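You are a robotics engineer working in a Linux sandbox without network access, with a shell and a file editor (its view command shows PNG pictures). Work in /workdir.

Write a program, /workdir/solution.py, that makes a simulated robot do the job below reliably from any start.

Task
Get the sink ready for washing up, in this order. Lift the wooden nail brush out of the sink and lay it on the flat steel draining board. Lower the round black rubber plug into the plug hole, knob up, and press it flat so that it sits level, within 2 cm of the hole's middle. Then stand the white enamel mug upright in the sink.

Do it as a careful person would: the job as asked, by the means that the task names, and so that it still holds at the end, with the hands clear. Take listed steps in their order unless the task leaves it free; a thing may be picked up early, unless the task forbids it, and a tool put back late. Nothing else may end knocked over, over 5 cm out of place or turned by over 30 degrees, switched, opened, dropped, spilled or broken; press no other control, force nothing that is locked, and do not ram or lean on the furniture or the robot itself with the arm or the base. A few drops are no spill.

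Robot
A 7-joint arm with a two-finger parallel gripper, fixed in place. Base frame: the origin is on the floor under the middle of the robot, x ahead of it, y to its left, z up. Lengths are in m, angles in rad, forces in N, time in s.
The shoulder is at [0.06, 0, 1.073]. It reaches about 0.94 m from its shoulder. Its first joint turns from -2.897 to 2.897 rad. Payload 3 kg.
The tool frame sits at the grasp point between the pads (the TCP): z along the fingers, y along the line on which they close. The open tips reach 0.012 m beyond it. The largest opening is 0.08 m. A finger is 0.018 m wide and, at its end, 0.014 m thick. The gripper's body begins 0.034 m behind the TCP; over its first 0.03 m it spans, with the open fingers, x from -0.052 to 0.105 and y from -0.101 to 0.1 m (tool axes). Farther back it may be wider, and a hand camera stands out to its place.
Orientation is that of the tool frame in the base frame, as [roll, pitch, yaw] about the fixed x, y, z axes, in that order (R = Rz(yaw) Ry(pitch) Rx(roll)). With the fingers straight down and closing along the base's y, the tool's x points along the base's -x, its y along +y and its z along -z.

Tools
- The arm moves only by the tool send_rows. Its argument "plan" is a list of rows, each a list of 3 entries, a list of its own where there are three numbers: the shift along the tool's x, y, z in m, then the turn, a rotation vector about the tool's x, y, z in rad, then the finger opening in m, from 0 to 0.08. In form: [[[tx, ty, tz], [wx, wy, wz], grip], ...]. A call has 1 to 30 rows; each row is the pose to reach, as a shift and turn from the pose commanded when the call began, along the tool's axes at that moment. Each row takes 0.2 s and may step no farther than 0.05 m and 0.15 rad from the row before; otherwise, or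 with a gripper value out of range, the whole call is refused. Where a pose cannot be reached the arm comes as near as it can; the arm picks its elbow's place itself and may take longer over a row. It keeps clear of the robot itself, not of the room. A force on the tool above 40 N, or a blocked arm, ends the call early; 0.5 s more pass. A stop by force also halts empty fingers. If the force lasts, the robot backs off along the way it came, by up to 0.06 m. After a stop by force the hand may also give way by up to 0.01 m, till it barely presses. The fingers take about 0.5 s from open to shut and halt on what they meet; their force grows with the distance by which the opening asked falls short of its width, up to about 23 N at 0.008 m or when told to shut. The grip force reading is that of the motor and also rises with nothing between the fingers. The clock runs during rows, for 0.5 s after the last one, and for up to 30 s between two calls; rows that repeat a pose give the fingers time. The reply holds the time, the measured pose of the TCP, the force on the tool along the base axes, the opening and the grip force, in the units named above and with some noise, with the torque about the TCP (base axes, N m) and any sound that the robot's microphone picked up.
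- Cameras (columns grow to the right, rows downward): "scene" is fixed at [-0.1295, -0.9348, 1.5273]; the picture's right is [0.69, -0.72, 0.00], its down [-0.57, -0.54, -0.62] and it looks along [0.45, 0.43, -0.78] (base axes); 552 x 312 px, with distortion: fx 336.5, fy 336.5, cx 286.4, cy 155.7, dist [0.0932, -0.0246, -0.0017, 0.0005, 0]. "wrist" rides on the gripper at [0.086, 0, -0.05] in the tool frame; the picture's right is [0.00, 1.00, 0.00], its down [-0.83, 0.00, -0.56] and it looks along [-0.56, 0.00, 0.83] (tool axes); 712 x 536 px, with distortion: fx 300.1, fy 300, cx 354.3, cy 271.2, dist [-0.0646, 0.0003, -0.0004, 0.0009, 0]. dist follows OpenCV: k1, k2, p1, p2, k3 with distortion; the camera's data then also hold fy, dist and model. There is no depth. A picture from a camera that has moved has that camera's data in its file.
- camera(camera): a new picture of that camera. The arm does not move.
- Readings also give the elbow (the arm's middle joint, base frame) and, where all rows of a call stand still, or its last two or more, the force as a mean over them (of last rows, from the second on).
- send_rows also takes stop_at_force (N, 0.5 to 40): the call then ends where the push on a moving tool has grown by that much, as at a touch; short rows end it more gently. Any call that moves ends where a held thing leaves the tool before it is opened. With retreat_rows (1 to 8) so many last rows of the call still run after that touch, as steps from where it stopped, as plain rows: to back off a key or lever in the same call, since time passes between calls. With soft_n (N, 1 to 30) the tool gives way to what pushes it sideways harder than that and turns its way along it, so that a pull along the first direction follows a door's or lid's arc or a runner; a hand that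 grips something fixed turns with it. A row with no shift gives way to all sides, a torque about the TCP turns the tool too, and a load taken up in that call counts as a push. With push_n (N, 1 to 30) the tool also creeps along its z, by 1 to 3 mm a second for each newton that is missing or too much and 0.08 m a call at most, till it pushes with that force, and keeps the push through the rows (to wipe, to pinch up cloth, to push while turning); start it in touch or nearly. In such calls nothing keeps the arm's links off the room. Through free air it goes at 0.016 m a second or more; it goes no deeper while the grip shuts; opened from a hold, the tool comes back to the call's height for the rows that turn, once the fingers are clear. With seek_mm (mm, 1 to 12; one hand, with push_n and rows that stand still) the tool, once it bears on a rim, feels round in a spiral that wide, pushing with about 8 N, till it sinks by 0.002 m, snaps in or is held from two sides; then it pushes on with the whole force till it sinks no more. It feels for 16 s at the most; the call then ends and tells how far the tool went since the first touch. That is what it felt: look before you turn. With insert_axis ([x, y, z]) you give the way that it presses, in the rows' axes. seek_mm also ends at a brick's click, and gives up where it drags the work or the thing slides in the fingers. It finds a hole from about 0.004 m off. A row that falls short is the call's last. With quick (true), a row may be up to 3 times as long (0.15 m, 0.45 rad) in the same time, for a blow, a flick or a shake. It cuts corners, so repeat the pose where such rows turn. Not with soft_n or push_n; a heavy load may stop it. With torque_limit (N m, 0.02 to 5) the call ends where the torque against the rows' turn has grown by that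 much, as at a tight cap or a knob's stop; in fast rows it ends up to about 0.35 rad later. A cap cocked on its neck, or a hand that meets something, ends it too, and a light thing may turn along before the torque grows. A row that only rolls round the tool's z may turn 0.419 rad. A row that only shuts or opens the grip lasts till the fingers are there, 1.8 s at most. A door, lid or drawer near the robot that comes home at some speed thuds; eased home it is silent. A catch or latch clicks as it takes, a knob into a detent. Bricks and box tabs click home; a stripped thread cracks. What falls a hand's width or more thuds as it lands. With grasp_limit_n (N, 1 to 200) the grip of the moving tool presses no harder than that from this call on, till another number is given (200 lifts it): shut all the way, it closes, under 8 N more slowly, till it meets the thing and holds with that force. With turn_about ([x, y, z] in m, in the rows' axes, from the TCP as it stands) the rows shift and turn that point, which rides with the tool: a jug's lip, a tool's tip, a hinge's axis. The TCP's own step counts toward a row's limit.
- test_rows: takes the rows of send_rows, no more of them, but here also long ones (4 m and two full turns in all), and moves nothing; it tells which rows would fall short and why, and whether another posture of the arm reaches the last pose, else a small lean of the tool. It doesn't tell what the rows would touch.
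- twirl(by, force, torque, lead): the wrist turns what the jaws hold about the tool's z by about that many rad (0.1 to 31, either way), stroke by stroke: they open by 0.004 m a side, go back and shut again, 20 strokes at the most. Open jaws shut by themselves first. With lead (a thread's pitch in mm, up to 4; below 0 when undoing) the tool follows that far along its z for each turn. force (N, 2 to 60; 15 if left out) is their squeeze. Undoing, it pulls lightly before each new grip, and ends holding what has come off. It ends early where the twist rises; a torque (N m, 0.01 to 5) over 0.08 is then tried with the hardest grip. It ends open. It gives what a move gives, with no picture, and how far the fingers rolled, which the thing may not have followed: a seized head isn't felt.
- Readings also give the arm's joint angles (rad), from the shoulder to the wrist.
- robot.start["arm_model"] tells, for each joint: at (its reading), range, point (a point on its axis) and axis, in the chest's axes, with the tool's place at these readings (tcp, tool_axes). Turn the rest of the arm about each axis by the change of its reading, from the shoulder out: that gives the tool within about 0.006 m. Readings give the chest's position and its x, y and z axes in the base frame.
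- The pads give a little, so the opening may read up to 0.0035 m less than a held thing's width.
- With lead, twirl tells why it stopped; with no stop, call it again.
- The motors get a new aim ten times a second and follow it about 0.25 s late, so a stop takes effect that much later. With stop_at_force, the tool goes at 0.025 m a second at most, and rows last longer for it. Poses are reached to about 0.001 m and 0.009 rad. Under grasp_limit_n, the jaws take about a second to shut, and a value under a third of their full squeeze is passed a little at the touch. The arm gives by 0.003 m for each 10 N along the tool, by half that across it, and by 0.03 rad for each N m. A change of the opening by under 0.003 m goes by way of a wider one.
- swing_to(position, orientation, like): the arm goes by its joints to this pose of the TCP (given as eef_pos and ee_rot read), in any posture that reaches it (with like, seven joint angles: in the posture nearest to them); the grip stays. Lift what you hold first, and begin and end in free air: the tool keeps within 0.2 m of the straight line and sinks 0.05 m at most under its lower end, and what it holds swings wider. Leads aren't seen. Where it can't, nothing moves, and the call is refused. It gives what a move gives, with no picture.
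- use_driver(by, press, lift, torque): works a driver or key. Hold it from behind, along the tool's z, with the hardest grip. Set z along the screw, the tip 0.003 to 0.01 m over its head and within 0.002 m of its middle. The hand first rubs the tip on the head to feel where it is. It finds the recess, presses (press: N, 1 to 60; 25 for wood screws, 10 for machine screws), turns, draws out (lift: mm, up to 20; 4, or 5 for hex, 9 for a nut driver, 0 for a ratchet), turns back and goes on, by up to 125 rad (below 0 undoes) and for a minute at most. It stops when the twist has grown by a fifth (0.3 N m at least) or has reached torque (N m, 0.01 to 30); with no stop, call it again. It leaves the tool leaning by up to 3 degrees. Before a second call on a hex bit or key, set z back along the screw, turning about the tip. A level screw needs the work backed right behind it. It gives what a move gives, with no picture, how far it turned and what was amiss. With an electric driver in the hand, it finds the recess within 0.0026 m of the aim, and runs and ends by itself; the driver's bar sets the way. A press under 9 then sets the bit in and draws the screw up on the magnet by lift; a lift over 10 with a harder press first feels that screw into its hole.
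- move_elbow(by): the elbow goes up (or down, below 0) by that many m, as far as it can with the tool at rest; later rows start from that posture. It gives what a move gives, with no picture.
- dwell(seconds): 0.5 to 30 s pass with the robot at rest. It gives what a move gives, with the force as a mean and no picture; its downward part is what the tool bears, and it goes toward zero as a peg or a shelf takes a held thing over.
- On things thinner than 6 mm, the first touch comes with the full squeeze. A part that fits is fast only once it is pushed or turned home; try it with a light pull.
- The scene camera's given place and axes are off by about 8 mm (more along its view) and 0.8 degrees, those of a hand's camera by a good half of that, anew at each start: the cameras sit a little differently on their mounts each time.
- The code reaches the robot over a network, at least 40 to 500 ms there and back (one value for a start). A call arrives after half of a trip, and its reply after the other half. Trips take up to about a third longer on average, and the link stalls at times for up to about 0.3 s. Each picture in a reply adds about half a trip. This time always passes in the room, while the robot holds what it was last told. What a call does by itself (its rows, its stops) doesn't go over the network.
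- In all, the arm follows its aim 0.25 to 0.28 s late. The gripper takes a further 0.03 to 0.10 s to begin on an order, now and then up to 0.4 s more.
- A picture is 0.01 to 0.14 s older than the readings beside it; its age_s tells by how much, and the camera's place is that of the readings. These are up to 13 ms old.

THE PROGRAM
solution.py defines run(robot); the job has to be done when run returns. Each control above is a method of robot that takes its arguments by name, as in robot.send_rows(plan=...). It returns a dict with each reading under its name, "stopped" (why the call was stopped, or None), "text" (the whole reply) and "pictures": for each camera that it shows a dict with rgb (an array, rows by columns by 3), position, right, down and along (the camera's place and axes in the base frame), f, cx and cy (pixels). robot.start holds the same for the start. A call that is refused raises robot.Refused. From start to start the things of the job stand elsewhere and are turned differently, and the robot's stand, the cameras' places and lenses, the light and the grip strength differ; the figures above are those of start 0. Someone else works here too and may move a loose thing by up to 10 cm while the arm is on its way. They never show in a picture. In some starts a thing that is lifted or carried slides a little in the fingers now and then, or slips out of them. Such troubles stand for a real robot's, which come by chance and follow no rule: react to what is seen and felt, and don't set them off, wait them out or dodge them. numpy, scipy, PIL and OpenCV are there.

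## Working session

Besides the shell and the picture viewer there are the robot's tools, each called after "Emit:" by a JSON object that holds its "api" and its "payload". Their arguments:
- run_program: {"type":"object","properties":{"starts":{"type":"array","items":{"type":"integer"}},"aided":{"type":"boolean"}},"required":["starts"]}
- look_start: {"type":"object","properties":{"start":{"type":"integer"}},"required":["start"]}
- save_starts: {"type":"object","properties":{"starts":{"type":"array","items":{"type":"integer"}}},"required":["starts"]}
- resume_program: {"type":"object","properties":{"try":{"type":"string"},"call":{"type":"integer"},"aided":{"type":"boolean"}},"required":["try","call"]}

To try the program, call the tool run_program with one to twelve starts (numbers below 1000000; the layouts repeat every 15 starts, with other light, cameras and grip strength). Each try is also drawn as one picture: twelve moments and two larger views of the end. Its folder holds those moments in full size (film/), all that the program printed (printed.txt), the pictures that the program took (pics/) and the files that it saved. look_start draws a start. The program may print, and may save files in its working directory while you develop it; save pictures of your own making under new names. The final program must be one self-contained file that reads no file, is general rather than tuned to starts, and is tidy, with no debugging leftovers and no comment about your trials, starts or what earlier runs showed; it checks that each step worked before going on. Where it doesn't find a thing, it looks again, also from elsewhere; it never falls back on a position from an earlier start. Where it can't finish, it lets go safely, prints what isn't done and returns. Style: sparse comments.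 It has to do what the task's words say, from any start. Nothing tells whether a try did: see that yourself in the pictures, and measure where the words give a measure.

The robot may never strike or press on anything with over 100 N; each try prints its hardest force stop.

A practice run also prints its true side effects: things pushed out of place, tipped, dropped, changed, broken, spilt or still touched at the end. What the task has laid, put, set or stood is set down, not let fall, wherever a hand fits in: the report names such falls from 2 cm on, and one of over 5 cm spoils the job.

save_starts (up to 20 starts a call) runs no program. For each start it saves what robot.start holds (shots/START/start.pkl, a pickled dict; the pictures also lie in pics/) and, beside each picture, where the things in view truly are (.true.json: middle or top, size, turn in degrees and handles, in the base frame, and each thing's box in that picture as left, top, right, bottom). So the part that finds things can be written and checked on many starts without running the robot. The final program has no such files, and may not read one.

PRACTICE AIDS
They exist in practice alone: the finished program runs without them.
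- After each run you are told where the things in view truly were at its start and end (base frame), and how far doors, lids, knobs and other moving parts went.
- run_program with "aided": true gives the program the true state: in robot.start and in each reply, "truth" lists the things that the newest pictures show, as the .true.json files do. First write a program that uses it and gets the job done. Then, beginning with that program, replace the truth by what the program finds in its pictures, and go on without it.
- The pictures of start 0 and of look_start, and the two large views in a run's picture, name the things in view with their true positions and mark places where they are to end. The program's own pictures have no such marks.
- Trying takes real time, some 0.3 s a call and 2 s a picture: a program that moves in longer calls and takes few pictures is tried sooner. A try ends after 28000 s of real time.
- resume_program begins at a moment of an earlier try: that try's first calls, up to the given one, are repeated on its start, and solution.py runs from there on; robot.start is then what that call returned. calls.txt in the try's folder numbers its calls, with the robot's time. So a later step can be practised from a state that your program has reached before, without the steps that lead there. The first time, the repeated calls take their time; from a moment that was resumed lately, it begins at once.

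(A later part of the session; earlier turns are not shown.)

View /workdir/dev/seq112.png

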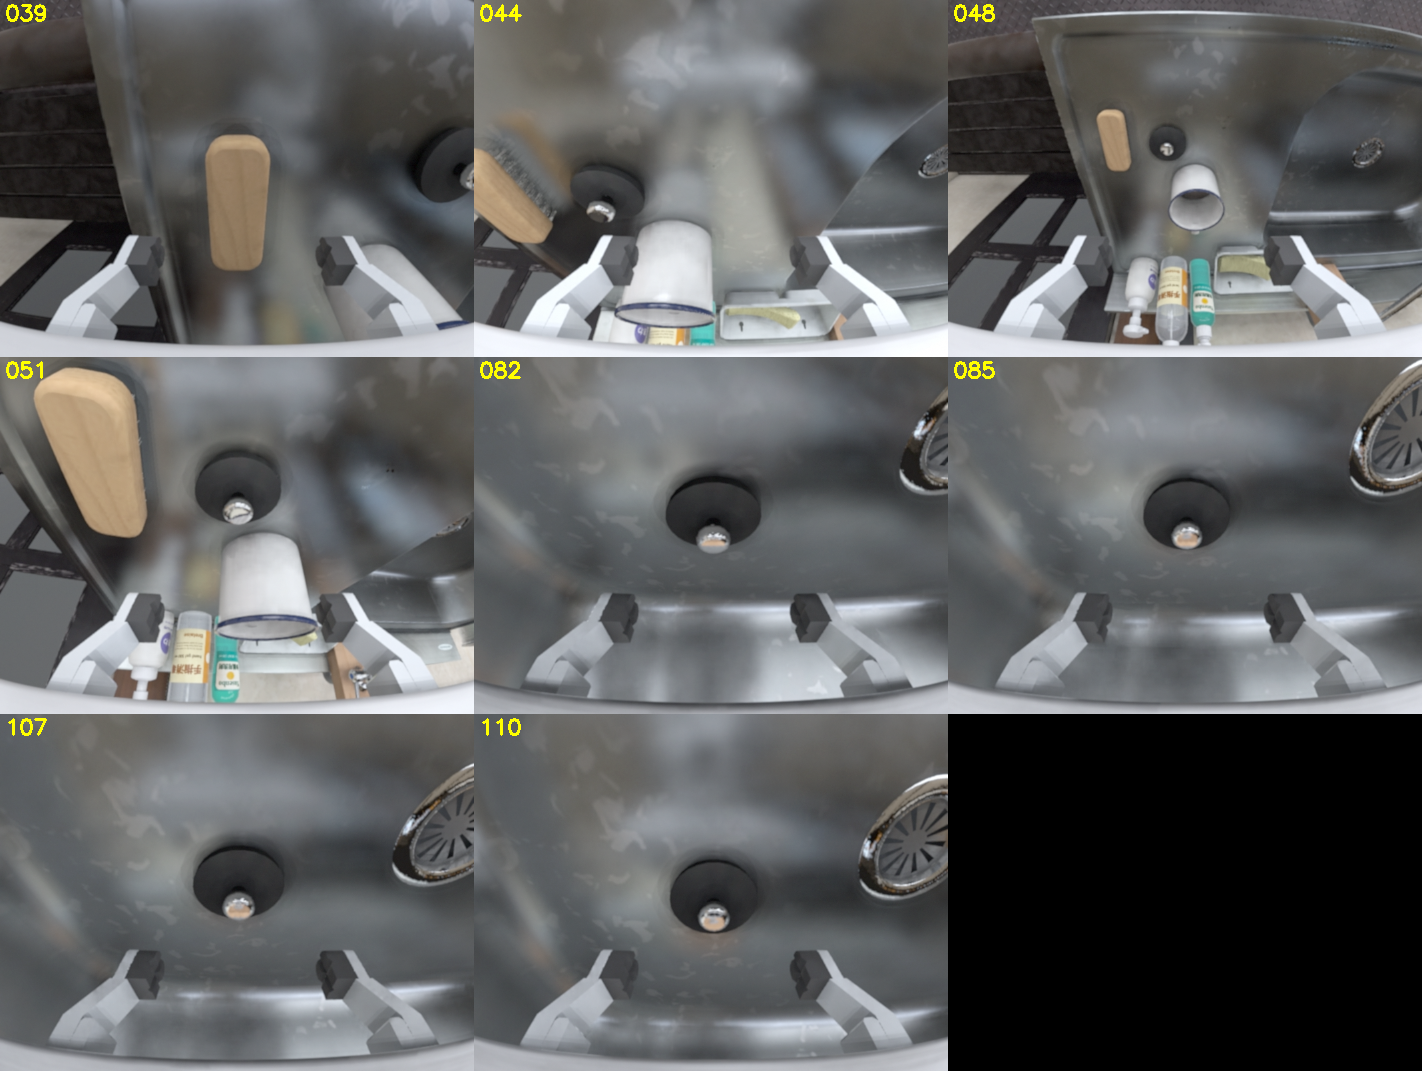

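Emit:
{"api": "run_program", "payload": {"starts": [124,125,126,127,128,129,130,131,132,133,134,135], "aided": false}}

```text
start 124: the program ran to its end; ended at 176 s after 89 calls; force stops 0; side effects: none; picture: runs/033_start124/film.png
truly, at the start (base frame, m): nail brush middle [0.238, 0.656, 0.657], turned -45.0 degrees; draining board top [0.552, 0.262, 0.794], turned -45.0 degrees; sink plug middle [0.453, 0.247, 0.808], turned -45.0 degrees; plug hole top [0.229, 0.648, 0.632], turned -45.0 degrees; enamel mug middle [0.729, 0.297, 0.834], turned -136.0 degrees; sink top [0.238, 0.656, 0.64], turned -45.0 degrees; tap spout middle [0.391, 0.673, 0.961], turned to 0.0 degrees (shut 0.0, open 40.0); tap lever middle [0.522, 0.649, 0.928], turned to -0.0 degrees (shut 0.0, open 80.0); yellow sponge middle [0.634, 0.561, 0.817]; dish soap cap middle [0.731, 0.501, 0.964], turned -57.0 degrees; sponge tray middle [0.614, 0.589, 0.825], turned -43.0 degrees; hand gel pump middle [0.773, 0.449, 1.019], slid to -0.0 (shut 0.0, open 0.012); dish soap bottle middle [0.731, 0.501, 0.876], turned -57.0 degrees; sink drawer middle [0.524, 0.211, 0.68], slid to 0.0 (shut 0.0, open 0.33); hand gel bottle middle [0.777, 0.452, 0.896], turned -45.0 degrees
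truly, at the end (base frame, m): nail brush middle [0.519, 0.393, 0.811], turned -135.0 degrees; draining board top [0.552, 0.262, 0.794], turned -45.0 degrees; sink plug middle [0.23, 0.647, 0.646], turned -45.0 degrees; plug hole top [0.229, 0.648, 0.632], turned -45.0 degrees; enamel mug middle [0.318, 0.513, 0.68], turned -138.0 degrees; sink top [0.238, 0.656, 0.64], turned -45.0 degrees; sink drawer middle [0.524, 0.211, 0.68], slid to 0.0 (shut 0.0, open 0.33); hand gel pump middle [0.773, 0.449, 1.019], slid to -0.0 (shut 0.0, open 0.012); dish soap cap middle [0.731, 0.501, 0.964], turned -57.0 degrees; foam soap pump middle [0.835, 0.402, 0.947], slid to -0.0 (shut 0.0, open 0.014); hand gel bottle middle [0.777, 0.452, 0.896], turned -45.0 degrees; dish soap bottle middle [0.731, 0.501, 0.876], turned -57.0 degrees
truly, parts that move: tap spout turns from 0 (shut) to 40 (open) degrees: 0 at the start, 0 to 0 on the way, 0 at the end; tap lever turns from 0 (shut) to 80 (open) degrees: -0 at the start, -0 to -0 on the way, -0 at the end; hand gel pump slides from 0 (shut) to 12 (open) mm: -0 at the start, -0 to -0 on the way, -0 at the end; sink drawer slides from 0 (shut) to 330 (open) mm: 0 at the start, 0 to 0 on the way, 0 at the end; foam soap pump slides from 0 (shut) to 14 (open) mm: -0 at the start, -0 to -0 on the way, -0 at the end; centre sink door turns from 0 (shut) to 100 (open) degrees: 0 at the start, 0 to 0 on the way, 0 at the end; stickered sink door turns from 0 (shut) to 88 (open) degrees: 0 at the start, 0 to 0 on the way, 0 at the end
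The sink is ready.

start 125: the program ran to its end; ended at 170 s after 84 calls; force stops 0; side effects: none; picture: runs/033_start125/film.png
truly, at the start (base frame, m): nail brush middle [0.732, 0.096, 0.657], turned -90.0 degrees; draining board top [0.675, -0.405, 0.794], turned -90.0 degrees; sink plug middle [0.595, -0.345, 0.808], turned -90.0 degrees; plug hole top [0.72, 0.096, 0.632], turned -90.0 degrees; enamel mug middle [0.709, -0.452, 0.834], turned -86.0 degrees; sink top [0.732, 0.096, 0.64], turned -90.0 degrees
truly, at the end (base frame, m): nail brush middle [0.541, -0.493, 0.811], turned -90.0 degrees; draining board top [0.675, -0.405, 0.794], turned -90.0 degrees; sink plug middle [0.72, 0.095, 0.646], turned -90.0 degrees; plug hole top [0.72, 0.096, 0.632], turned -90.0 degrees; enamel mug middle [0.651, -0.051, 0.68], turned -42.0 degrees; sink top [0.732, 0.096, 0.64], turned -90.0 degrees; sink drawer middle [0.62, -0.421, 0.68], slid to 0.0 (shut 0.0, open 0.33); hand gel pump middle [0.964, -0.429, 1.019], slid to -0.0 (shut 0.0, open 0.012); dish soap cap middle [0.971, -0.363, 0.964], turned -102.0 degrees; foam soap pump middle [0.975, -0.506, 0.947], slid to -0.0 (shut 0.0, open 0.014); hand gel bottle middle [0.969, -0.43, 0.896], turned -90.0 degrees; dish soap bottle middle [0.971, -0.363, 0.876], turned -102.0 degrees
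truly, parts that move: tap spout turns from 0 (shut) to 40 (open) degrees: 0 at the start, 0 to 0 on the way, 0 at the end; tap lever turns from 0 (shut) to 80 (open) degrees: -0 at the start, -0 to -0 on the way, -0 at the end; sink drawer slides from 0 (shut) to 330 (open) mm: 0 at the start, 0 to 0 on the way, 0 at the end; hand gel pump slides from 0 (shut) to 12 (open) mm: -0 at the start, -0 to -0 on the way, -0 at the end; foam soap pump slides from 0 (shut) to 14 (open) mm: -0 at the start, -0 to -0 on the way, -0 at the end
The sink is ready.

start 126: the program ran to its end; ended at 213 s after 113 calls; force stops 0; side effects: none; picture: runs/033_start126/film.png
truly, at the start (base frame, m): nail brush middle [0.379, 0.585, 0.657], turned -45.0 degrees; draining board top [0.693, 0.191, 0.794], turned -45.0 degrees; sink plug middle [0.594, 0.177, 0.808], turned -45.0 degrees; plug hole top [0.371, 0.577, 0.632], turned -45.0 degrees; enamel mug middle [0.693, 0.229, 0.834], turned 39.0 degrees; sink top [0.379, 0.585, 0.64], turned -45.0 degrees
truly, at the end (base frame, m): nail brush middle [0.686, 0.063, 0.811], turned -135.0 degrees; draining board top [0.693, 0.191, 0.794], turned -45.0 degrees; sink plug middle [0.37, 0.577, 0.646], turned -45.0 degrees; plug hole top [0.371, 0.577, 0.632], turned -45.0 degrees; enamel mug middle [0.485, 0.455, 0.68], turned 23.0 degrees; sink top [0.379, 0.585, 0.64], turned -45.0 degrees; sink drawer middle [0.666, 0.14, 0.68], slid to 0.0 (shut 0.0, open 0.33); hand gel pump middle [0.914, 0.378, 1.019], slid to -0.0 (shut 0.0, open 0.012); dish soap cap middle [0.873, 0.43, 0.964], turned -57.0 degrees; foam soap pump middle [0.977, 0.331, 0.947], slid to -0.0 (shut 0.0, open 0.014);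 hand gel bottle middle [0.918, 0.381, 0.896], turned -45.0 degrees; dish soap bottle middle [0.873, 0.43, 0.876], turned -57.0 degrees
truly, parts that move: tap spout turns from 0 (shut) to 40 (open) degrees: 0 at the start, 0 to 0 on the way, 0 at the end; tap lever turns from 0 (shut) to 80 (open) degrees: -0 at the start, -0 to -0 on the way, -0 at the end; sink drawer slides from 0 (shut) to 330 (open) mm: 0 at the start, 0 to 0 on the way, 0 at the end; hand gel pump slides from 0 (shut) to 12 (open) mm: -0 at the start, -0 to -0 on the way, -0 at the end; foam soap pump slides from 0 (shut) to 14 (open) mm: -0 at the start, -0 to -0 on the way, -0 at the end
The sink is ready.

start 127: the program ran to its end; ended at 193 s after 105 calls; force stops 0; side effects: none; picture: runs/033_start127/film.png
truly, at the start (base frame, m): nail brush middle [0.682, 0.196, 0.657], turned -90.0 degrees; draining board top [0.625, -0.305, 0.794], turned -90.0 degrees; sink plug middle [0.545, -0.245, 0.808], turned -90.0 degrees; plug hole top [0.67, 0.196, 0.632], turned -90.0 degrees; enamel mug middle [0.676, -0.286, 0.834], turned 1.0 degrees; sink top [0.682, 0.196, 0.64], turned -90.0 degrees; hand gel pump middle [0.914, -0.329, 1.019], slid to -0.0 (shut 0.0, open 0.012)
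truly, at the end (base frame, m): nail brush middle [0.529, -0.39, 0.811], turned 180.0 degrees; draining board top [0.625, -0.305, 0.794], turned -90.0 degrees; sink plug middle [0.67, 0.195, 0.646], turned -90.0 degrees; plug hole top [0.67, 0.196, 0.632], turned -90.0 degrees; enamel mug middle [0.664, 0.028, 0.68], turned -27.0 degrees; sink top [0.682, 0.196, 0.64], turned -90.0 degrees; hand gel pump middle [0.914, -0.329, 1.019], slid to -0.0 (shut 0.0, open 0.012); dish soap cap middle [0.921, -0.263, 0.964], turned -102.0 degrees; foam soap pump middle [0.925, -0.407, 0.947], slid to -0.0 (shut 0.0, open 0.014); hand gel bottle middle [0.919, -0.33, 0.896], turned -90.0 degrees; dish soap bottle middle [0.921, -0.263, 0.876], turned -102.0 degrees
truly, parts that move: hand gel pump slides from 0 (shut) to 12 (open) mm: -0 at the start, -0 to -0 on the way, -0 at the end; tap spout turns from 0 (shut) to 40 (open) degrees: 0 at the start, 0 to 0 on the way, 0 at the end; tap lever turns from 0 (shut) to 80 (open) degrees: -0 at the start, -0 to -0 on the way, -0 at the end; foam soap pump slides from 0 (shut) to 14 (open) mm: -0 at the start, -0 to -0 on the way, -0 at the end
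The sink is ready.

start 128: the program ran to its end; ended at 249 s after 138 calls; force stops 0; side effects: none; picture: runs/033_start128/film.png
truly, at the start (base frame, m): nail brush middle [0.682, 0.196, 0.657], turned -90.0 degrees; draining board top [0.625, -0.305, 0.794], turned -90.0 degrees; sink plug middle [0.545, -0.245, 0.808], turned -90.0 degrees; plug hole top [0.67, 0.196, 0.632], turned -90.0 degrees; enamel mug middle [0.495, -0.398, 0.834], turned 114.0 degrees; sink top [0.682, 0.196, 0.64], turned -90.0 degrees; sink drawer middle [0.57, -0.321, 0.68], slid to 0.0 (shut 0.0, open 0.33)
truly, at the end (base frame, m): nail brush middle [0.689, -0.19, 0.812], turned -180.0 degrees; draining board top [0.625, -0.305, 0.794], turned -90.0 degrees; sink plug middle [0.67, 0.195, 0.646], turned -91.0 degrees; plug hole top [0.67, 0.196, 0.632], turned -90.0 degrees; enamel mug middle [0.587, 0.068, 0.68], turned 115.0 degrees; sink top [0.682, 0.196, 0.64], turned -90.0 degrees; hand gel pump middle [0.914, -0.329, 1.019], slid to -0.0 (shut 0.0, open 0.012); dish soap cap middle [0.921, -0.263, 0.964], turned -102.0 degrees; foam soap pump middle [0.925, -0.407, 0.947], slid to -0.0 (shut 0.0, open 0.014); hand gel bottle middle [0.919, -0.33, 0.896], turned -90.0 degrees; dish soap bottle middle [0.921, -0.263, 0.876], turned -102.0 degrees
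truly, parts that move: sink drawer slides from 0 (shut) to 330 (open) mm: 0 at the start, 0 to 0 on the way, 0 at the end; tap spout turns from 0 (shut) to 40 (open) degrees: 0 at the start, 0 to 0 on the way, 0 at the end; tap lever turns from 0 (shut) to 80 (open) degrees: -0 at the start, -0 to -0 on the way, -0 at the end; hand gel pump slides from 0 (shut) to 12 (open) mm: -0 at the start, -0 to -0 on the way, -0 at the end; foam soap pump slides from 0 (shut) to 14 (open) mm: -0 at the start, -0 to -0 on the way, -0 at the end
Trying again: the brush slipped out of the fingers.
Trying again: the brush slipped out of the fingers.
The sink is ready.

start 129: the program ran to its end; ended at 205 s after 97 calls; force stops 0; side effects: none; picture: runs/033_start129/film.png
truly, at the start (base frame, m): nail brush middle [0.379, 0.656, 0.657], turned -45.0 degrees; draining board top [0.693, 0.262, 0.794], turned -45.0 degrees; sink plug middle [0.594, 0.247, 0.808], turned -45.0 degrees; plug hole top [0.371, 0.648, 0.632], turned -45.0 degrees; enamel mug middle [0.713, 0.437, 0.834], turned 144.0 degrees; sink top [0.379, 0.656, 0.64], turned -45.0 degrees
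truly, at the end (base frame, m): nail brush middle [0.724, 0.228, 0.811], turned -90.0 degrees; draining board top [0.693, 0.262, 0.794], turned -45.0 degrees; sink plug middle [0.37, 0.648, 0.646], turned -45.0 degrees; plug hole top [0.371, 0.648, 0.632], turned -45.0 degrees; enamel mug middle [0.452, 0.55, 0.68], turned 82.0 degrees; sink top [0.379, 0.656, 0.64], turned -45.0 degrees; sink drawer middle [0.666, 0.211, 0.68], slid to 0.0 (shut 0.0, open 0.33); hand gel pump middle [0.914, 0.449, 1.019], slid to -0.0 (shut 0.0, open 0.012); dish soap cap middle [0.873, 0.501, 0.964], turned -57.0 degrees; foam soap pump middle [0.977, 0.402, 0.947], slid to -0.0 (shut 0.0, open 0.014); hand gel bottle middle [0.918, 0.452, 0.896], turned -45.0 degrees; dish soap bottle middle [0.873, 0.501, 0.876], turned -57.0 degrees
truly, parts that move: tap spout turns from 0 (shut) to 40 (open) degrees: 0 at the start, 0 to 0 on the way, 0 at the end; tap lever turns from 0 (shut) to 80 (open) degrees: -0 at the start, -0 to -0 on the way, -0 at the end; sink drawer slides from 0 (shut) to 330 (open) mm: 0 at the start, 0 to 0 on the way, 0 at the end; hand gel pump slides from 0 (shut) to 12 (open) mm: -0 at the start, -0 to -0 on the way, -0 at the end; foam soap pump slides from 0 (shut) to 14 (open) mm: -0 at the start, -0 to -0 on the way, -0 at the end
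Trying again: the brush slipped out of the fingers.
The sink is ready.

start 130: the program ran to its end; ended at 200 s after 95 calls; force stops 0; side effects: none; picture: runs/033_start130/film.png
truly, at the start (base frame, m): nail brush middle [0.732, 0.146, 0.657], turned -90.0 degrees; draining board top [0.675, -0.355, 0.794], turned -90.0 degrees; sink plug middle [0.643, -0.263, 0.808], turned -90.0 degrees; plug hole top [0.72, 0.146, 0.632], turned -90.0 degrees; enamel mug middle [0.613, -0.465, 0.834], turned 103.0 degrees; sink top [0.732, 0.146, 0.64], turned -90.0 degrees; tap spout middle [0.852, 0.05, 0.961], turned to 0.0 degrees (shut 0.0, open 40.0)
truly, at the end (base frame, m): nail brush middle [0.739, -0.341, 0.811], turned -135.0 degrees; draining board top [0.675, -0.355, 0.794], turned -90.0 degrees; sink plug middle [0.72, 0.147, 0.646], turned -90.0 degrees; plug hole top [0.72, 0.146, 0.632], turned -90.0 degrees; enamel mug middle [0.653, 0.016, 0.68], turned 129.0 degrees; sink top [0.732, 0.146, 0.64], turned -90.0 degrees; sink drawer middle [0.62, -0.371, 0.68], slid to 0.0 (shut 0.0, open 0.33); hand gel pump middle [0.964, -0.379, 1.019], slid to -0.0 (shut 0.0, open 0.012); dish soap cap middle [0.971, -0.313, 0.964], turned -102.0 degrees; foam soap pump middle [0.975, -0.456, 0.947], slid to -0.0 (shut 0.0, open 0.014); hand gel bottle middle [0.969, -0.38, 0.896], turned -90.0 degrees; dish soap bottle middle [0.971, -0.313, 0.876], turned -102.0 degrees
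truly, parts that move: tap spout turns from 0 (shut) to 40 (open) degrees: 0 at the start, 0 to 0 on the way, 0 at the end; tap lever turns from 0 (shut) to 80 (open) degrees: -0 at the start, -0 to -0 on the way, -0 at the end; sink drawer slides from 0 (shut) to 330 (open) mm: 0 at the start, 0 to 0 on the way, 0 at the end; hand gel pump slides from 0 (shut) to 12 (open) mm: -0 at the start, -0 to -0 on the way, -0 at the end; foam soap pump slides from 0 (shut) to 14 (open) mm: -0 at the start, -0 to -0 on the way, -0 at the end
Trying again: the brush slipped out of the fingers.
The sink is ready.

start 131: the program ran to its end; ended at 197 s after 105 calls; force stops 0; side effects: none; picture: runs/033_start131/film.png
truly, at the start (base frame, m): nail brush middle [0.55, -0.344, 0.657], turned -135.0 degrees; draining board top [0.156, -0.658, 0.794], turned -135.0 degrees; sink plug middle [0.112, -0.673, 0.808], turned 134.0 degrees; plug hole top [0.542, -0.335, 0.632], turned -135.0 degrees; enamel mug middle [0.255, -0.611, 0.834], turned 26.0 degrees; sink top [0.55, -0.344, 0.64], turned -135.0 degrees; tap spout middle [0.567, -0.497, 0.961], turned to 0.0 degrees (shut 0.0, open 40.0); tap lever middle [0.543, -0.628, 0.928], turned to -0.0 degrees (shut 0.0, open 80.0)
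truly, at the end (base frame, m): nail brush middle [0.111, -0.509, 0.811], turned -136.0 degrees; draining board top [0.156, -0.658, 0.794], turned -135.0 degrees; sink plug middle [0.541, -0.335, 0.646], turned 121.0 degrees; plug hole top [0.542, -0.335, 0.632], turned -135.0 degrees; enamel mug middle [0.403, -0.378, 0.68], turned 84.0 degrees; sink top [0.55, -0.344, 0.64], turned -135.0 degrees; sink drawer middle [0.105, -0.63, 0.68], slid to 0.0 (shut 0.0, open 0.33); hand gel pump middle [0.343, -0.879, 1.019], slid to -0.0 (shut 0.0, open 0.012); dish soap cap middle [0.395, -0.837, 0.964], turned -147.0 degrees; foam soap pump middle [0.296, -0.942, 0.947], slid to -0.0 (shut 0.0, open 0.014); hand gel bottle middle [0.346, -0.883, 0.896], turned -135.0 degrees; dish soap bottle middle [0.395, -0.837, 0.876], turned -147.0 degrees
truly, parts that move: tap spout turns from 0 (shut) to 40 (open) degrees: 0 at the start, 0 to 0 on the way, 0 at the end; tap lever turns from 0 (shut) to 80 (open) degrees: -0 at the start, -0 to -0 on the way, -0 at the end; sink drawer slides from 0 (shut) to 330 (open) mm: 0 at the start, 0 to 0 on the way, 0 at the end; hand gel pump slides from 0 (shut) to 12 (open) mm: -0 at the start, -0 to -0 on the way, -0 at the end; foam soap pump slides from 0 (shut) to 14 (open) mm: -0 at the start, -0 to -0 on the way, -0 at the end
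The sink is ready.

start 132: the program ran to its end; ended at 158 s after 80 calls; force stops 0; side effects: none; picture: runs/033_start132/film.png
truly, at the start (base frame, m): nail brush middle [0.55, -0.414, 0.657], turned -135.0 degrees; draining board top [0.156, -0.728, 0.794], turned -135.0 degrees; sink plug middle [0.141, -0.629, 0.808], turned -135.0 degrees; plug hole top [0.542, -0.406, 0.632], turned -135.0 degrees; enamel mug middle [0.173, -0.764, 0.834], turned 87.0 degrees; sink top [0.55, -0.414, 0.64], turned -135.0 degrees
truly, at the end (base frame, m): nail brush middle [0.014, -0.737, 0.811], turned 135.0 degrees; draining board top [0.156, -0.728, 0.794], turned -135.0 degrees; sink plug middle [0.542, -0.406, 0.646], turned -135.0 degrees; plug hole top [0.542, -0.406, 0.632], turned -135.0 degrees; enamel mug middle [0.387, -0.462, 0.68], turned 86.0 degrees; sink top [0.55, -0.414, 0.64], turned -135.0 degrees; sink drawer middle [0.105, -0.701, 0.68], slid to 0.0 (shut 0.0, open 0.33); hand gel pump middle [0.343, -0.949, 1.019], slid to -0.0 (shut 0.0, open 0.012); dish soap cap middle [0.395, -0.908, 0.964], turned -147.0 degrees; foam soap pump middle [0.296, -1.012, 0.947], slid to -0.0 (shut 0.0, open 0.014); hand gel bottle middle [0.346, -0.954, 0.896], turned -135.0 degrees; dish soap bottle middle [0.395, -0.908, 0.876], turned -147.0 degrees
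truly, parts that move: tap spout turns from 0 (shut) to 40 (open) degrees: 0 at the start, 0 to 0 on the way, 0 at the end; tap lever turns from 0 (shut) to 80 (open) degrees: -0 at the start, -0 to -0 on the way, -0 at the end; sink drawer slides from 0 (shut) to 330 (open) mm: 0 at the start, 0 to 0 on the way, 0 at the end; hand gel pump slides from 0 (shut) to 12 (open) mm: -0 at the start, -0 to -0 on the way, -0 at the end; foam soap pump slides from 0 (shut) to 14 (open) mm: -0 at the start, -0 to -0 on the way, -0 at the end; centre sink door turns from 0 (shut) to 100 (open) degrees: 0 at the start, 0 to 0 on the way, 0 at the end; stickered sink door turns from 0 (shut) to 88 (open) degrees: 0 at the start, 0 to 0 on the way, 0 at the end
The sink is ready.

start 133: the program ran to its end; ended at 159 s after 81 calls; force stops 0; side effects: none; picture: runs/033_start133/film.png
truly, at the start (base frame, m): nail brush middle [0.379, 0.586, 0.657], turned -45.0 degrees; draining board top [0.693, 0.191, 0.794], turned -45.0 degrees; sink plug middle [0.594, 0.177, 0.808], turned -45.0 degrees; plug hole top [0.37, 0.577, 0.632], turned -45.0 degrees; enamel mug middle [0.83, 0.209, 0.834], turned 86.0 degrees; sink top [0.379, 0.586, 0.64], turned -45.0 degrees
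truly, at the end (base frame, m): nail brush middle [0.674, 0.306, 0.811], turned -135.0 degrees; draining board top [0.693, 0.191, 0.794], turned -45.0 degrees; sink plug middle [0.37, 0.577, 0.646], turned -45.0 degrees; plug hole top [0.37, 0.577, 0.632], turned -45.0 degrees; enamel mug middle [0.487, 0.478, 0.68], turned 86.0 degrees; sink top [0.379, 0.586, 0.64], turned -45.0 degrees; hand gel pump middle [0.914, 0.379, 1.019], slid to -0.0 (shut 0.0, open 0.012); dish soap cap middle [0.872, 0.43, 0.964], turned -57.0 degrees; foam soap pump middle [0.977, 0.332, 0.947], slid to -0.0 (shut 0.0, open 0.014); hand gel bottle middle [0.918, 0.382, 0.896], turned -45.0 degrees; dish soap bottle middle [0.872, 0.43, 0.876], turned -57.0 degrees
truly, parts that move: tap spout turns from 0 (shut) to 40 (open) degrees: 0 at the start, 0 to 0 on the way, 0 at the end; tap lever turns from 0 (shut) to 80 (open) degrees: -0 at the start, -0 to -0 on the way, -0 at the end; hand gel pump slides from 0 (shut) to 12 (open) mm: -0 at the start, -0 to -0 on the way, -0 at the end; foam soap pump slides from 0 (shut) to 14 (open) mm: -0 at the start, -0 to -0 on the way, -0 at the end
The sink is ready.

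start 134: the program ran to its end; ended at 156 s after 77 calls; force stops 0; side effects: none; picture: runs/033_start134/film.png
truly, at the start (base frame, m): nail brush middle [0.682, 0.096, 0.657], turned -90.0 degrees; draining board top [0.625, -0.405, 0.794], turned -90.0 degrees; sink plug middle [0.511, -0.311, 0.808], turned 90.0 degrees; plug hole top [0.67, 0.096, 0.632], turned -90.0 degrees; enamel mug middle [0.628, -0.272, 0.834], turned 56.0 degrees; sink top [0.682, 0.096, 0.64], turned -90.0 degrees; tap spout middle [0.802, 0.0, 0.961], turned to 0.0 degrees (shut 0.0, open 40.0)
truly, at the end (base frame, m): nail brush middle [0.689, -0.411, 0.811], turned 180.0 degrees; draining board top [0.625, -0.405, 0.794], turned -90.0 degrees; sink plug middle [0.67, 0.096, 0.646], turned 90.0 degrees; plug hole top [0.67, 0.096, 0.632], turned -90.0 degrees; enamel mug middle [0.664, -0.075, 0.68], turned 41.0 degrees; sink top [0.682, 0.096, 0.64], turned -90.0 degrees; sink drawer middle [0.57, -0.421, 0.68], slid to 0.0 (shut 0.0, open 0.33); hand gel pump middle [0.914, -0.429, 1.019], slid to -0.0 (shut 0.0, open 0.012); dish soap cap middle [0.921, -0.363, 0.964], turned -102.0 degrees; foam soap pump middle [0.925, -0.506, 0.947], slid to -0.0 (shut 0.0, open 0.014); hand gel bottle middle [0.919, -0.43, 0.896], turned -90.0 degrees; dish soap bottle middle [0.921, -0.363, 0.876], turned -102.0 degrees
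truly, parts that move: tap spout turns from 0 (shut) to 40 (open) degrees: 0 at the start, 0 to 0 on the way, 0 at the end; tap lever turns from 0 (shut) to 80 (open) degrees: -0 at the start, -0 to -0 on the way, -0 at the end; sink drawer slides from 0 (shut) to 330 (open) mm: 0 at the start, 0 to 0 on the way, 0 at the end; hand gel pump slides from 0 (shut) to 12 (open) mm: -0 at the start, -0 to -0 on the way, -0 at the end; foam soap pump slides from 0 (shut) to 14 (open) mm: -0 at the start, -0 to -0 on the way, -0 at the end
The sink is ready.

start 135: the program ran to its end; ended at 165 s after 81 calls; force stops 0; side effects: none; picture: runs/033_start135/film.png
truly, at the start (base frame, m): nail brush middle [0.586, -0.379, 0.657], turned -135.0 degrees; draining board top [0.191, -0.693, 0.794], turned -135.0 degrees; sink plug middle [0.177, -0.594, 0.808], turned -135.0 degrees; plug hole top [0.577, -0.37, 0.632], turned -135.0 degrees; enamel mug middle [0.091, -0.709, 0.834], turned -62.0 degrees; sink top [0.586, -0.379, 0.64], turned -135.0 degrees; sink drawer middle [0.141, -0.665, 0.68], slid to 0.0 (shut 0.0, open 0.33)
truly, at the end (base frame, m): nail brush middle [0.314, -0.655, 0.811], turned 135.0 degrees; draining board top [0.191, -0.693, 0.794], turned -135.0 degrees; sink plug middle [0.577, -0.37, 0.646], turned -139.0 degrees; plug hole top [0.577, -0.37, 0.632], turned -135.0 degrees; enamel mug middle [0.479, -0.484, 0.68], turned -5.0 degrees; sink top [0.586, -0.379, 0.64], turned -135.0 degrees; hand gel pump middle [0.379, -0.914, 1.019], slid to -0.0 (shut 0.0, open 0.012); dish soap cap middle [0.43, -0.873, 0.964], turned -147.0 degrees; foam soap pump middle [0.332, -0.977, 0.947], slid to -0.0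 (shut 0.0, open 0.014); hand gel bottle middle [0.382, -0.918, 0.896], turned -135.0 degrees; dish soap bottle middle [0.43, -0.872, 0.876], turned -147.0 degrees
truly, parts that move: sink drawer slides from 0 (shut) to 330 (open) mm: 0 at the start, 0 to 0 on the way, 0 at the end; tap spout turns from 0 (shut) to 40 (open) degrees: 0 at the start, 0 to 0 on the way, 0 at the end; tap lever turns from 0 (shut) to 80 (open) degrees: -0 at the start, -0 to -0 on the way, -0 at the end; hand gel pump slides from 0 (shut) to 12 (open) mm: -0 at the start, -0 to -0 on the way, -0 at the end; foam soap pump slides from 0 (shut) to 14 (open) mm: -0 at the start, -0 to -0 on the way, -0 at the end
The sink is ready.
```

View /workdir/runs/033_start128/film.png

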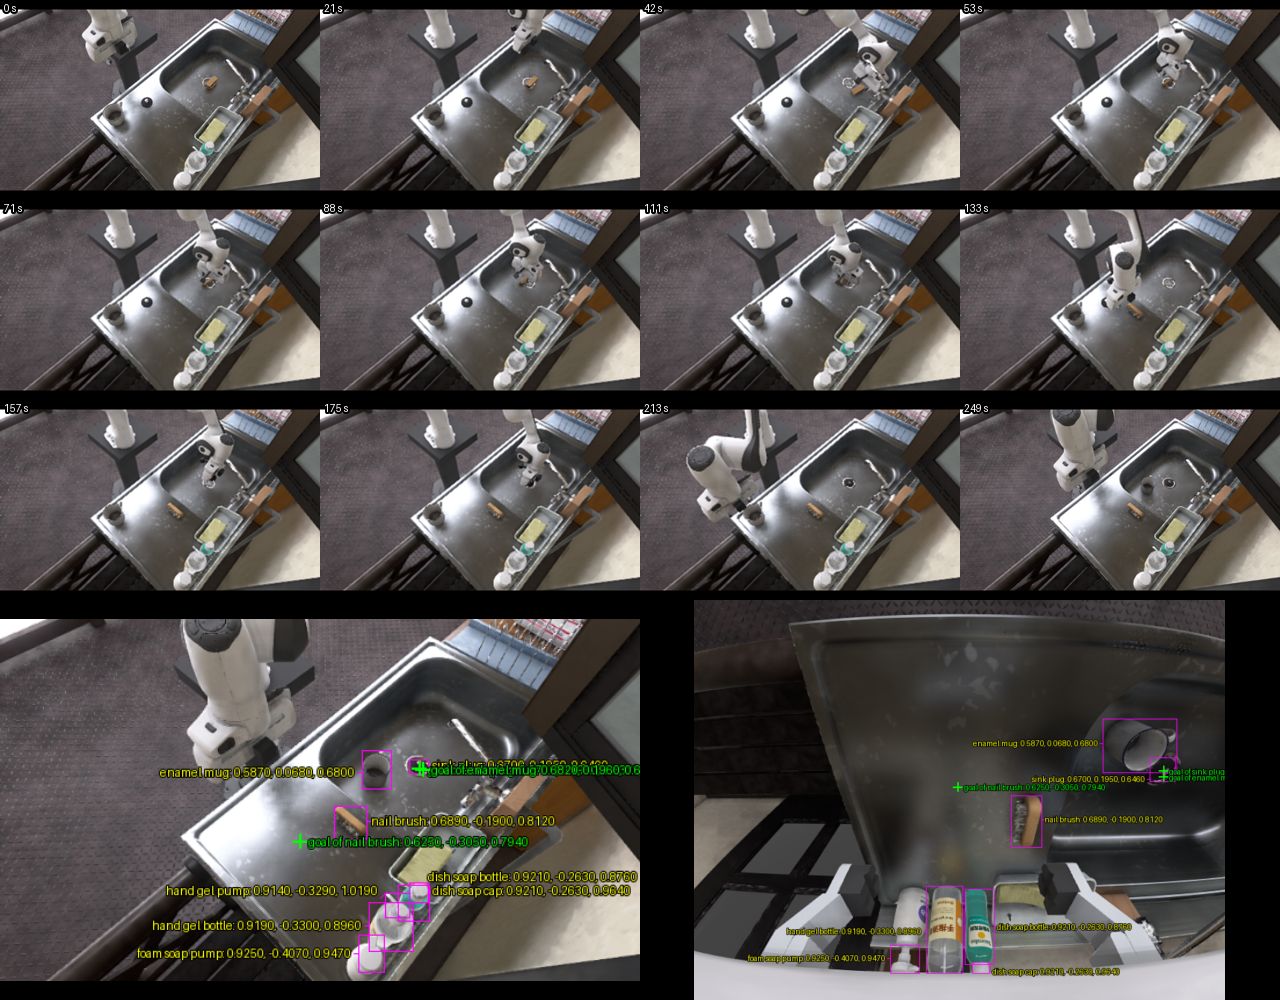

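View /workdir/runs/033_start126/film.png

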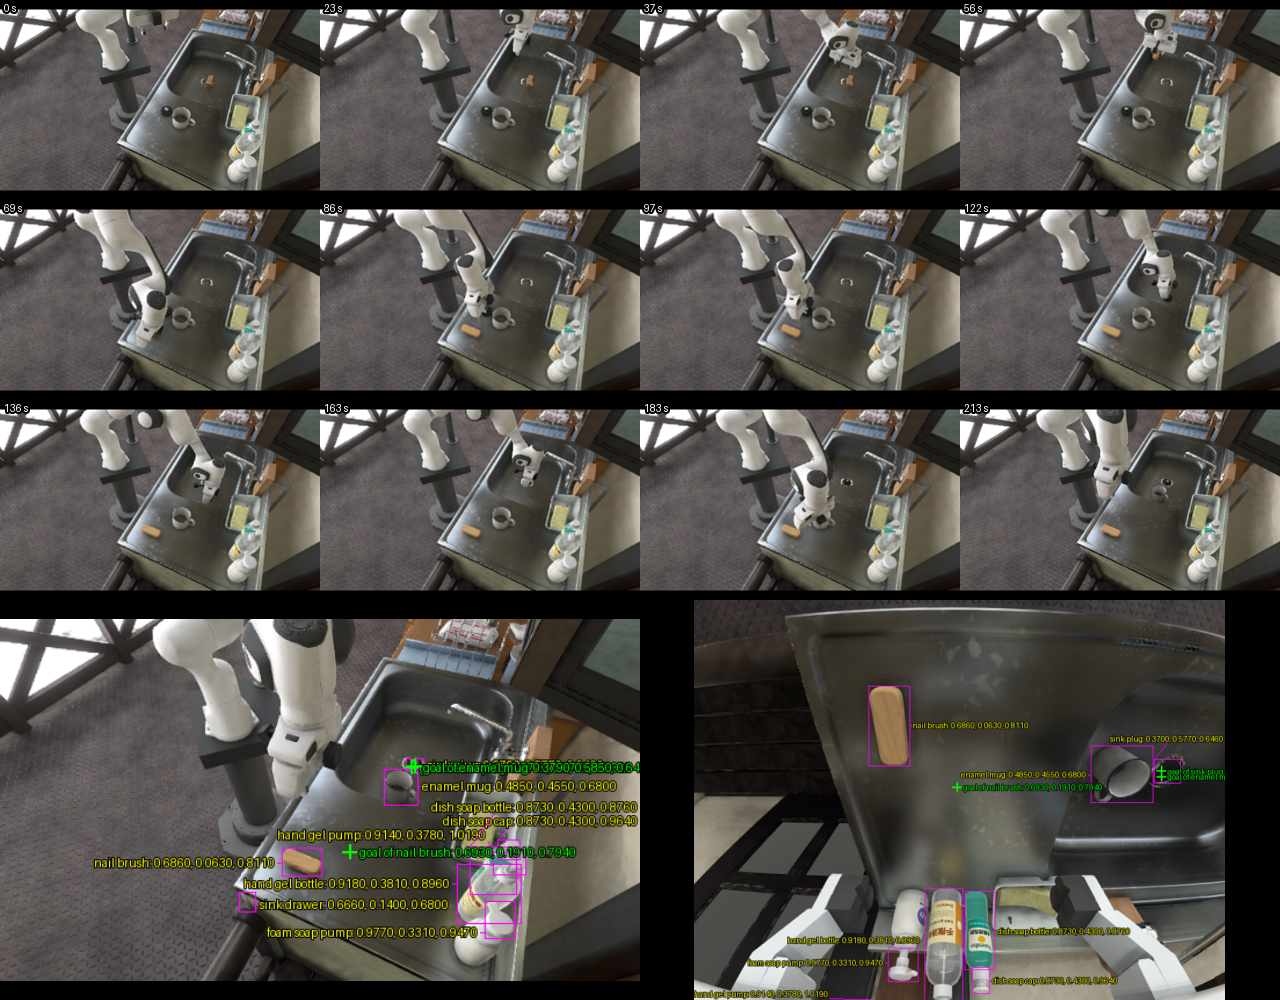

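```bash
cd /workdir && cmp solution.py runs/033_start135/solution.py && cmp solution.py runs/032_start112/solution.py && echo same; grep -c slipped runs/03[23]_start*/printed.txt | grep -v ":0"; python -c "
import cv2, numpy as np, glob
tiles=[]
for d in sorted(glob.glob('runs/03[23]_start*')):
    ps=sorted(glob.glob(d+'/pics/*_wrist.png'))
    i=cv2.imread(ps[-2]); i=np.uint8(255*(i/255.)**0.7)[60:400,60:650]
    i=cv2.resize(i,(354,204)); cv2.putText(i,d[-3:],(5,20),0,0.7,(0,255,255),2); tiles.append(i)
cv2.imwrite('dev/final_basins.png',np.vstack([np.hstack(tiles[k:k+4]) for k in range(0,24,4)]))
"
```

```text
same
runs/032_start117/printed.txt:1
runs/033_start128/printed.txt:2
runs/033_start129/printed.txt:1
runs/033_start130/printed.txt:1
```

View /workdir/dev/final_basins.png

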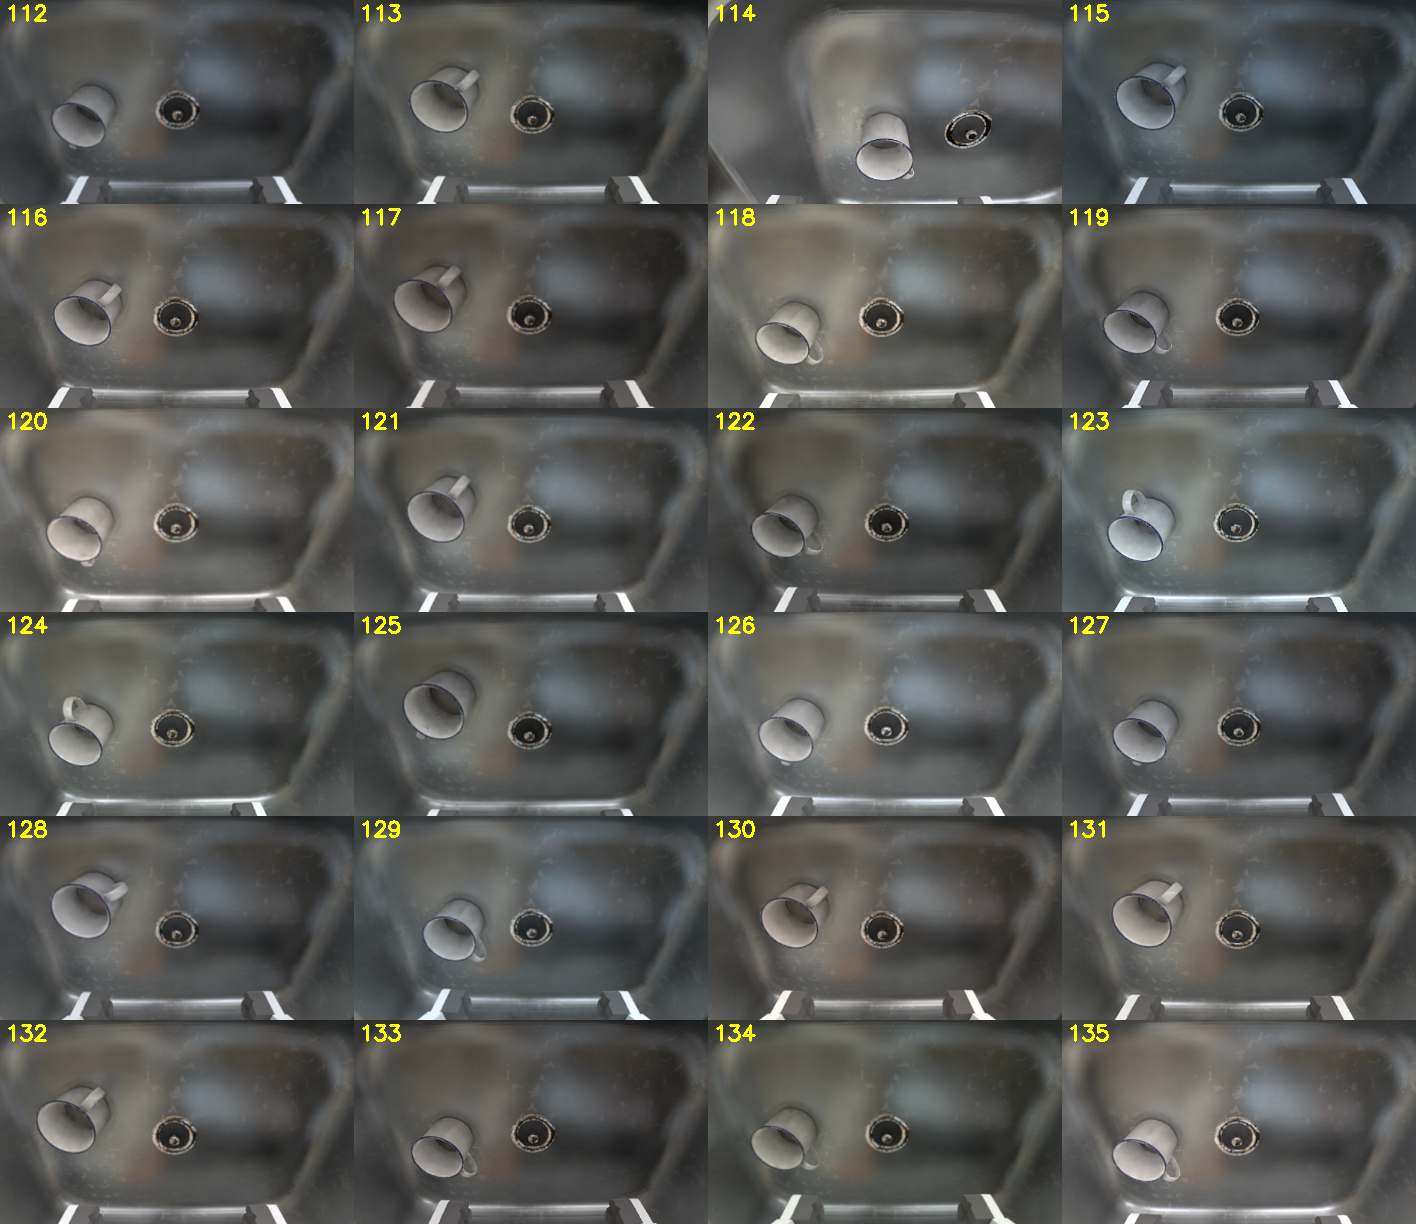

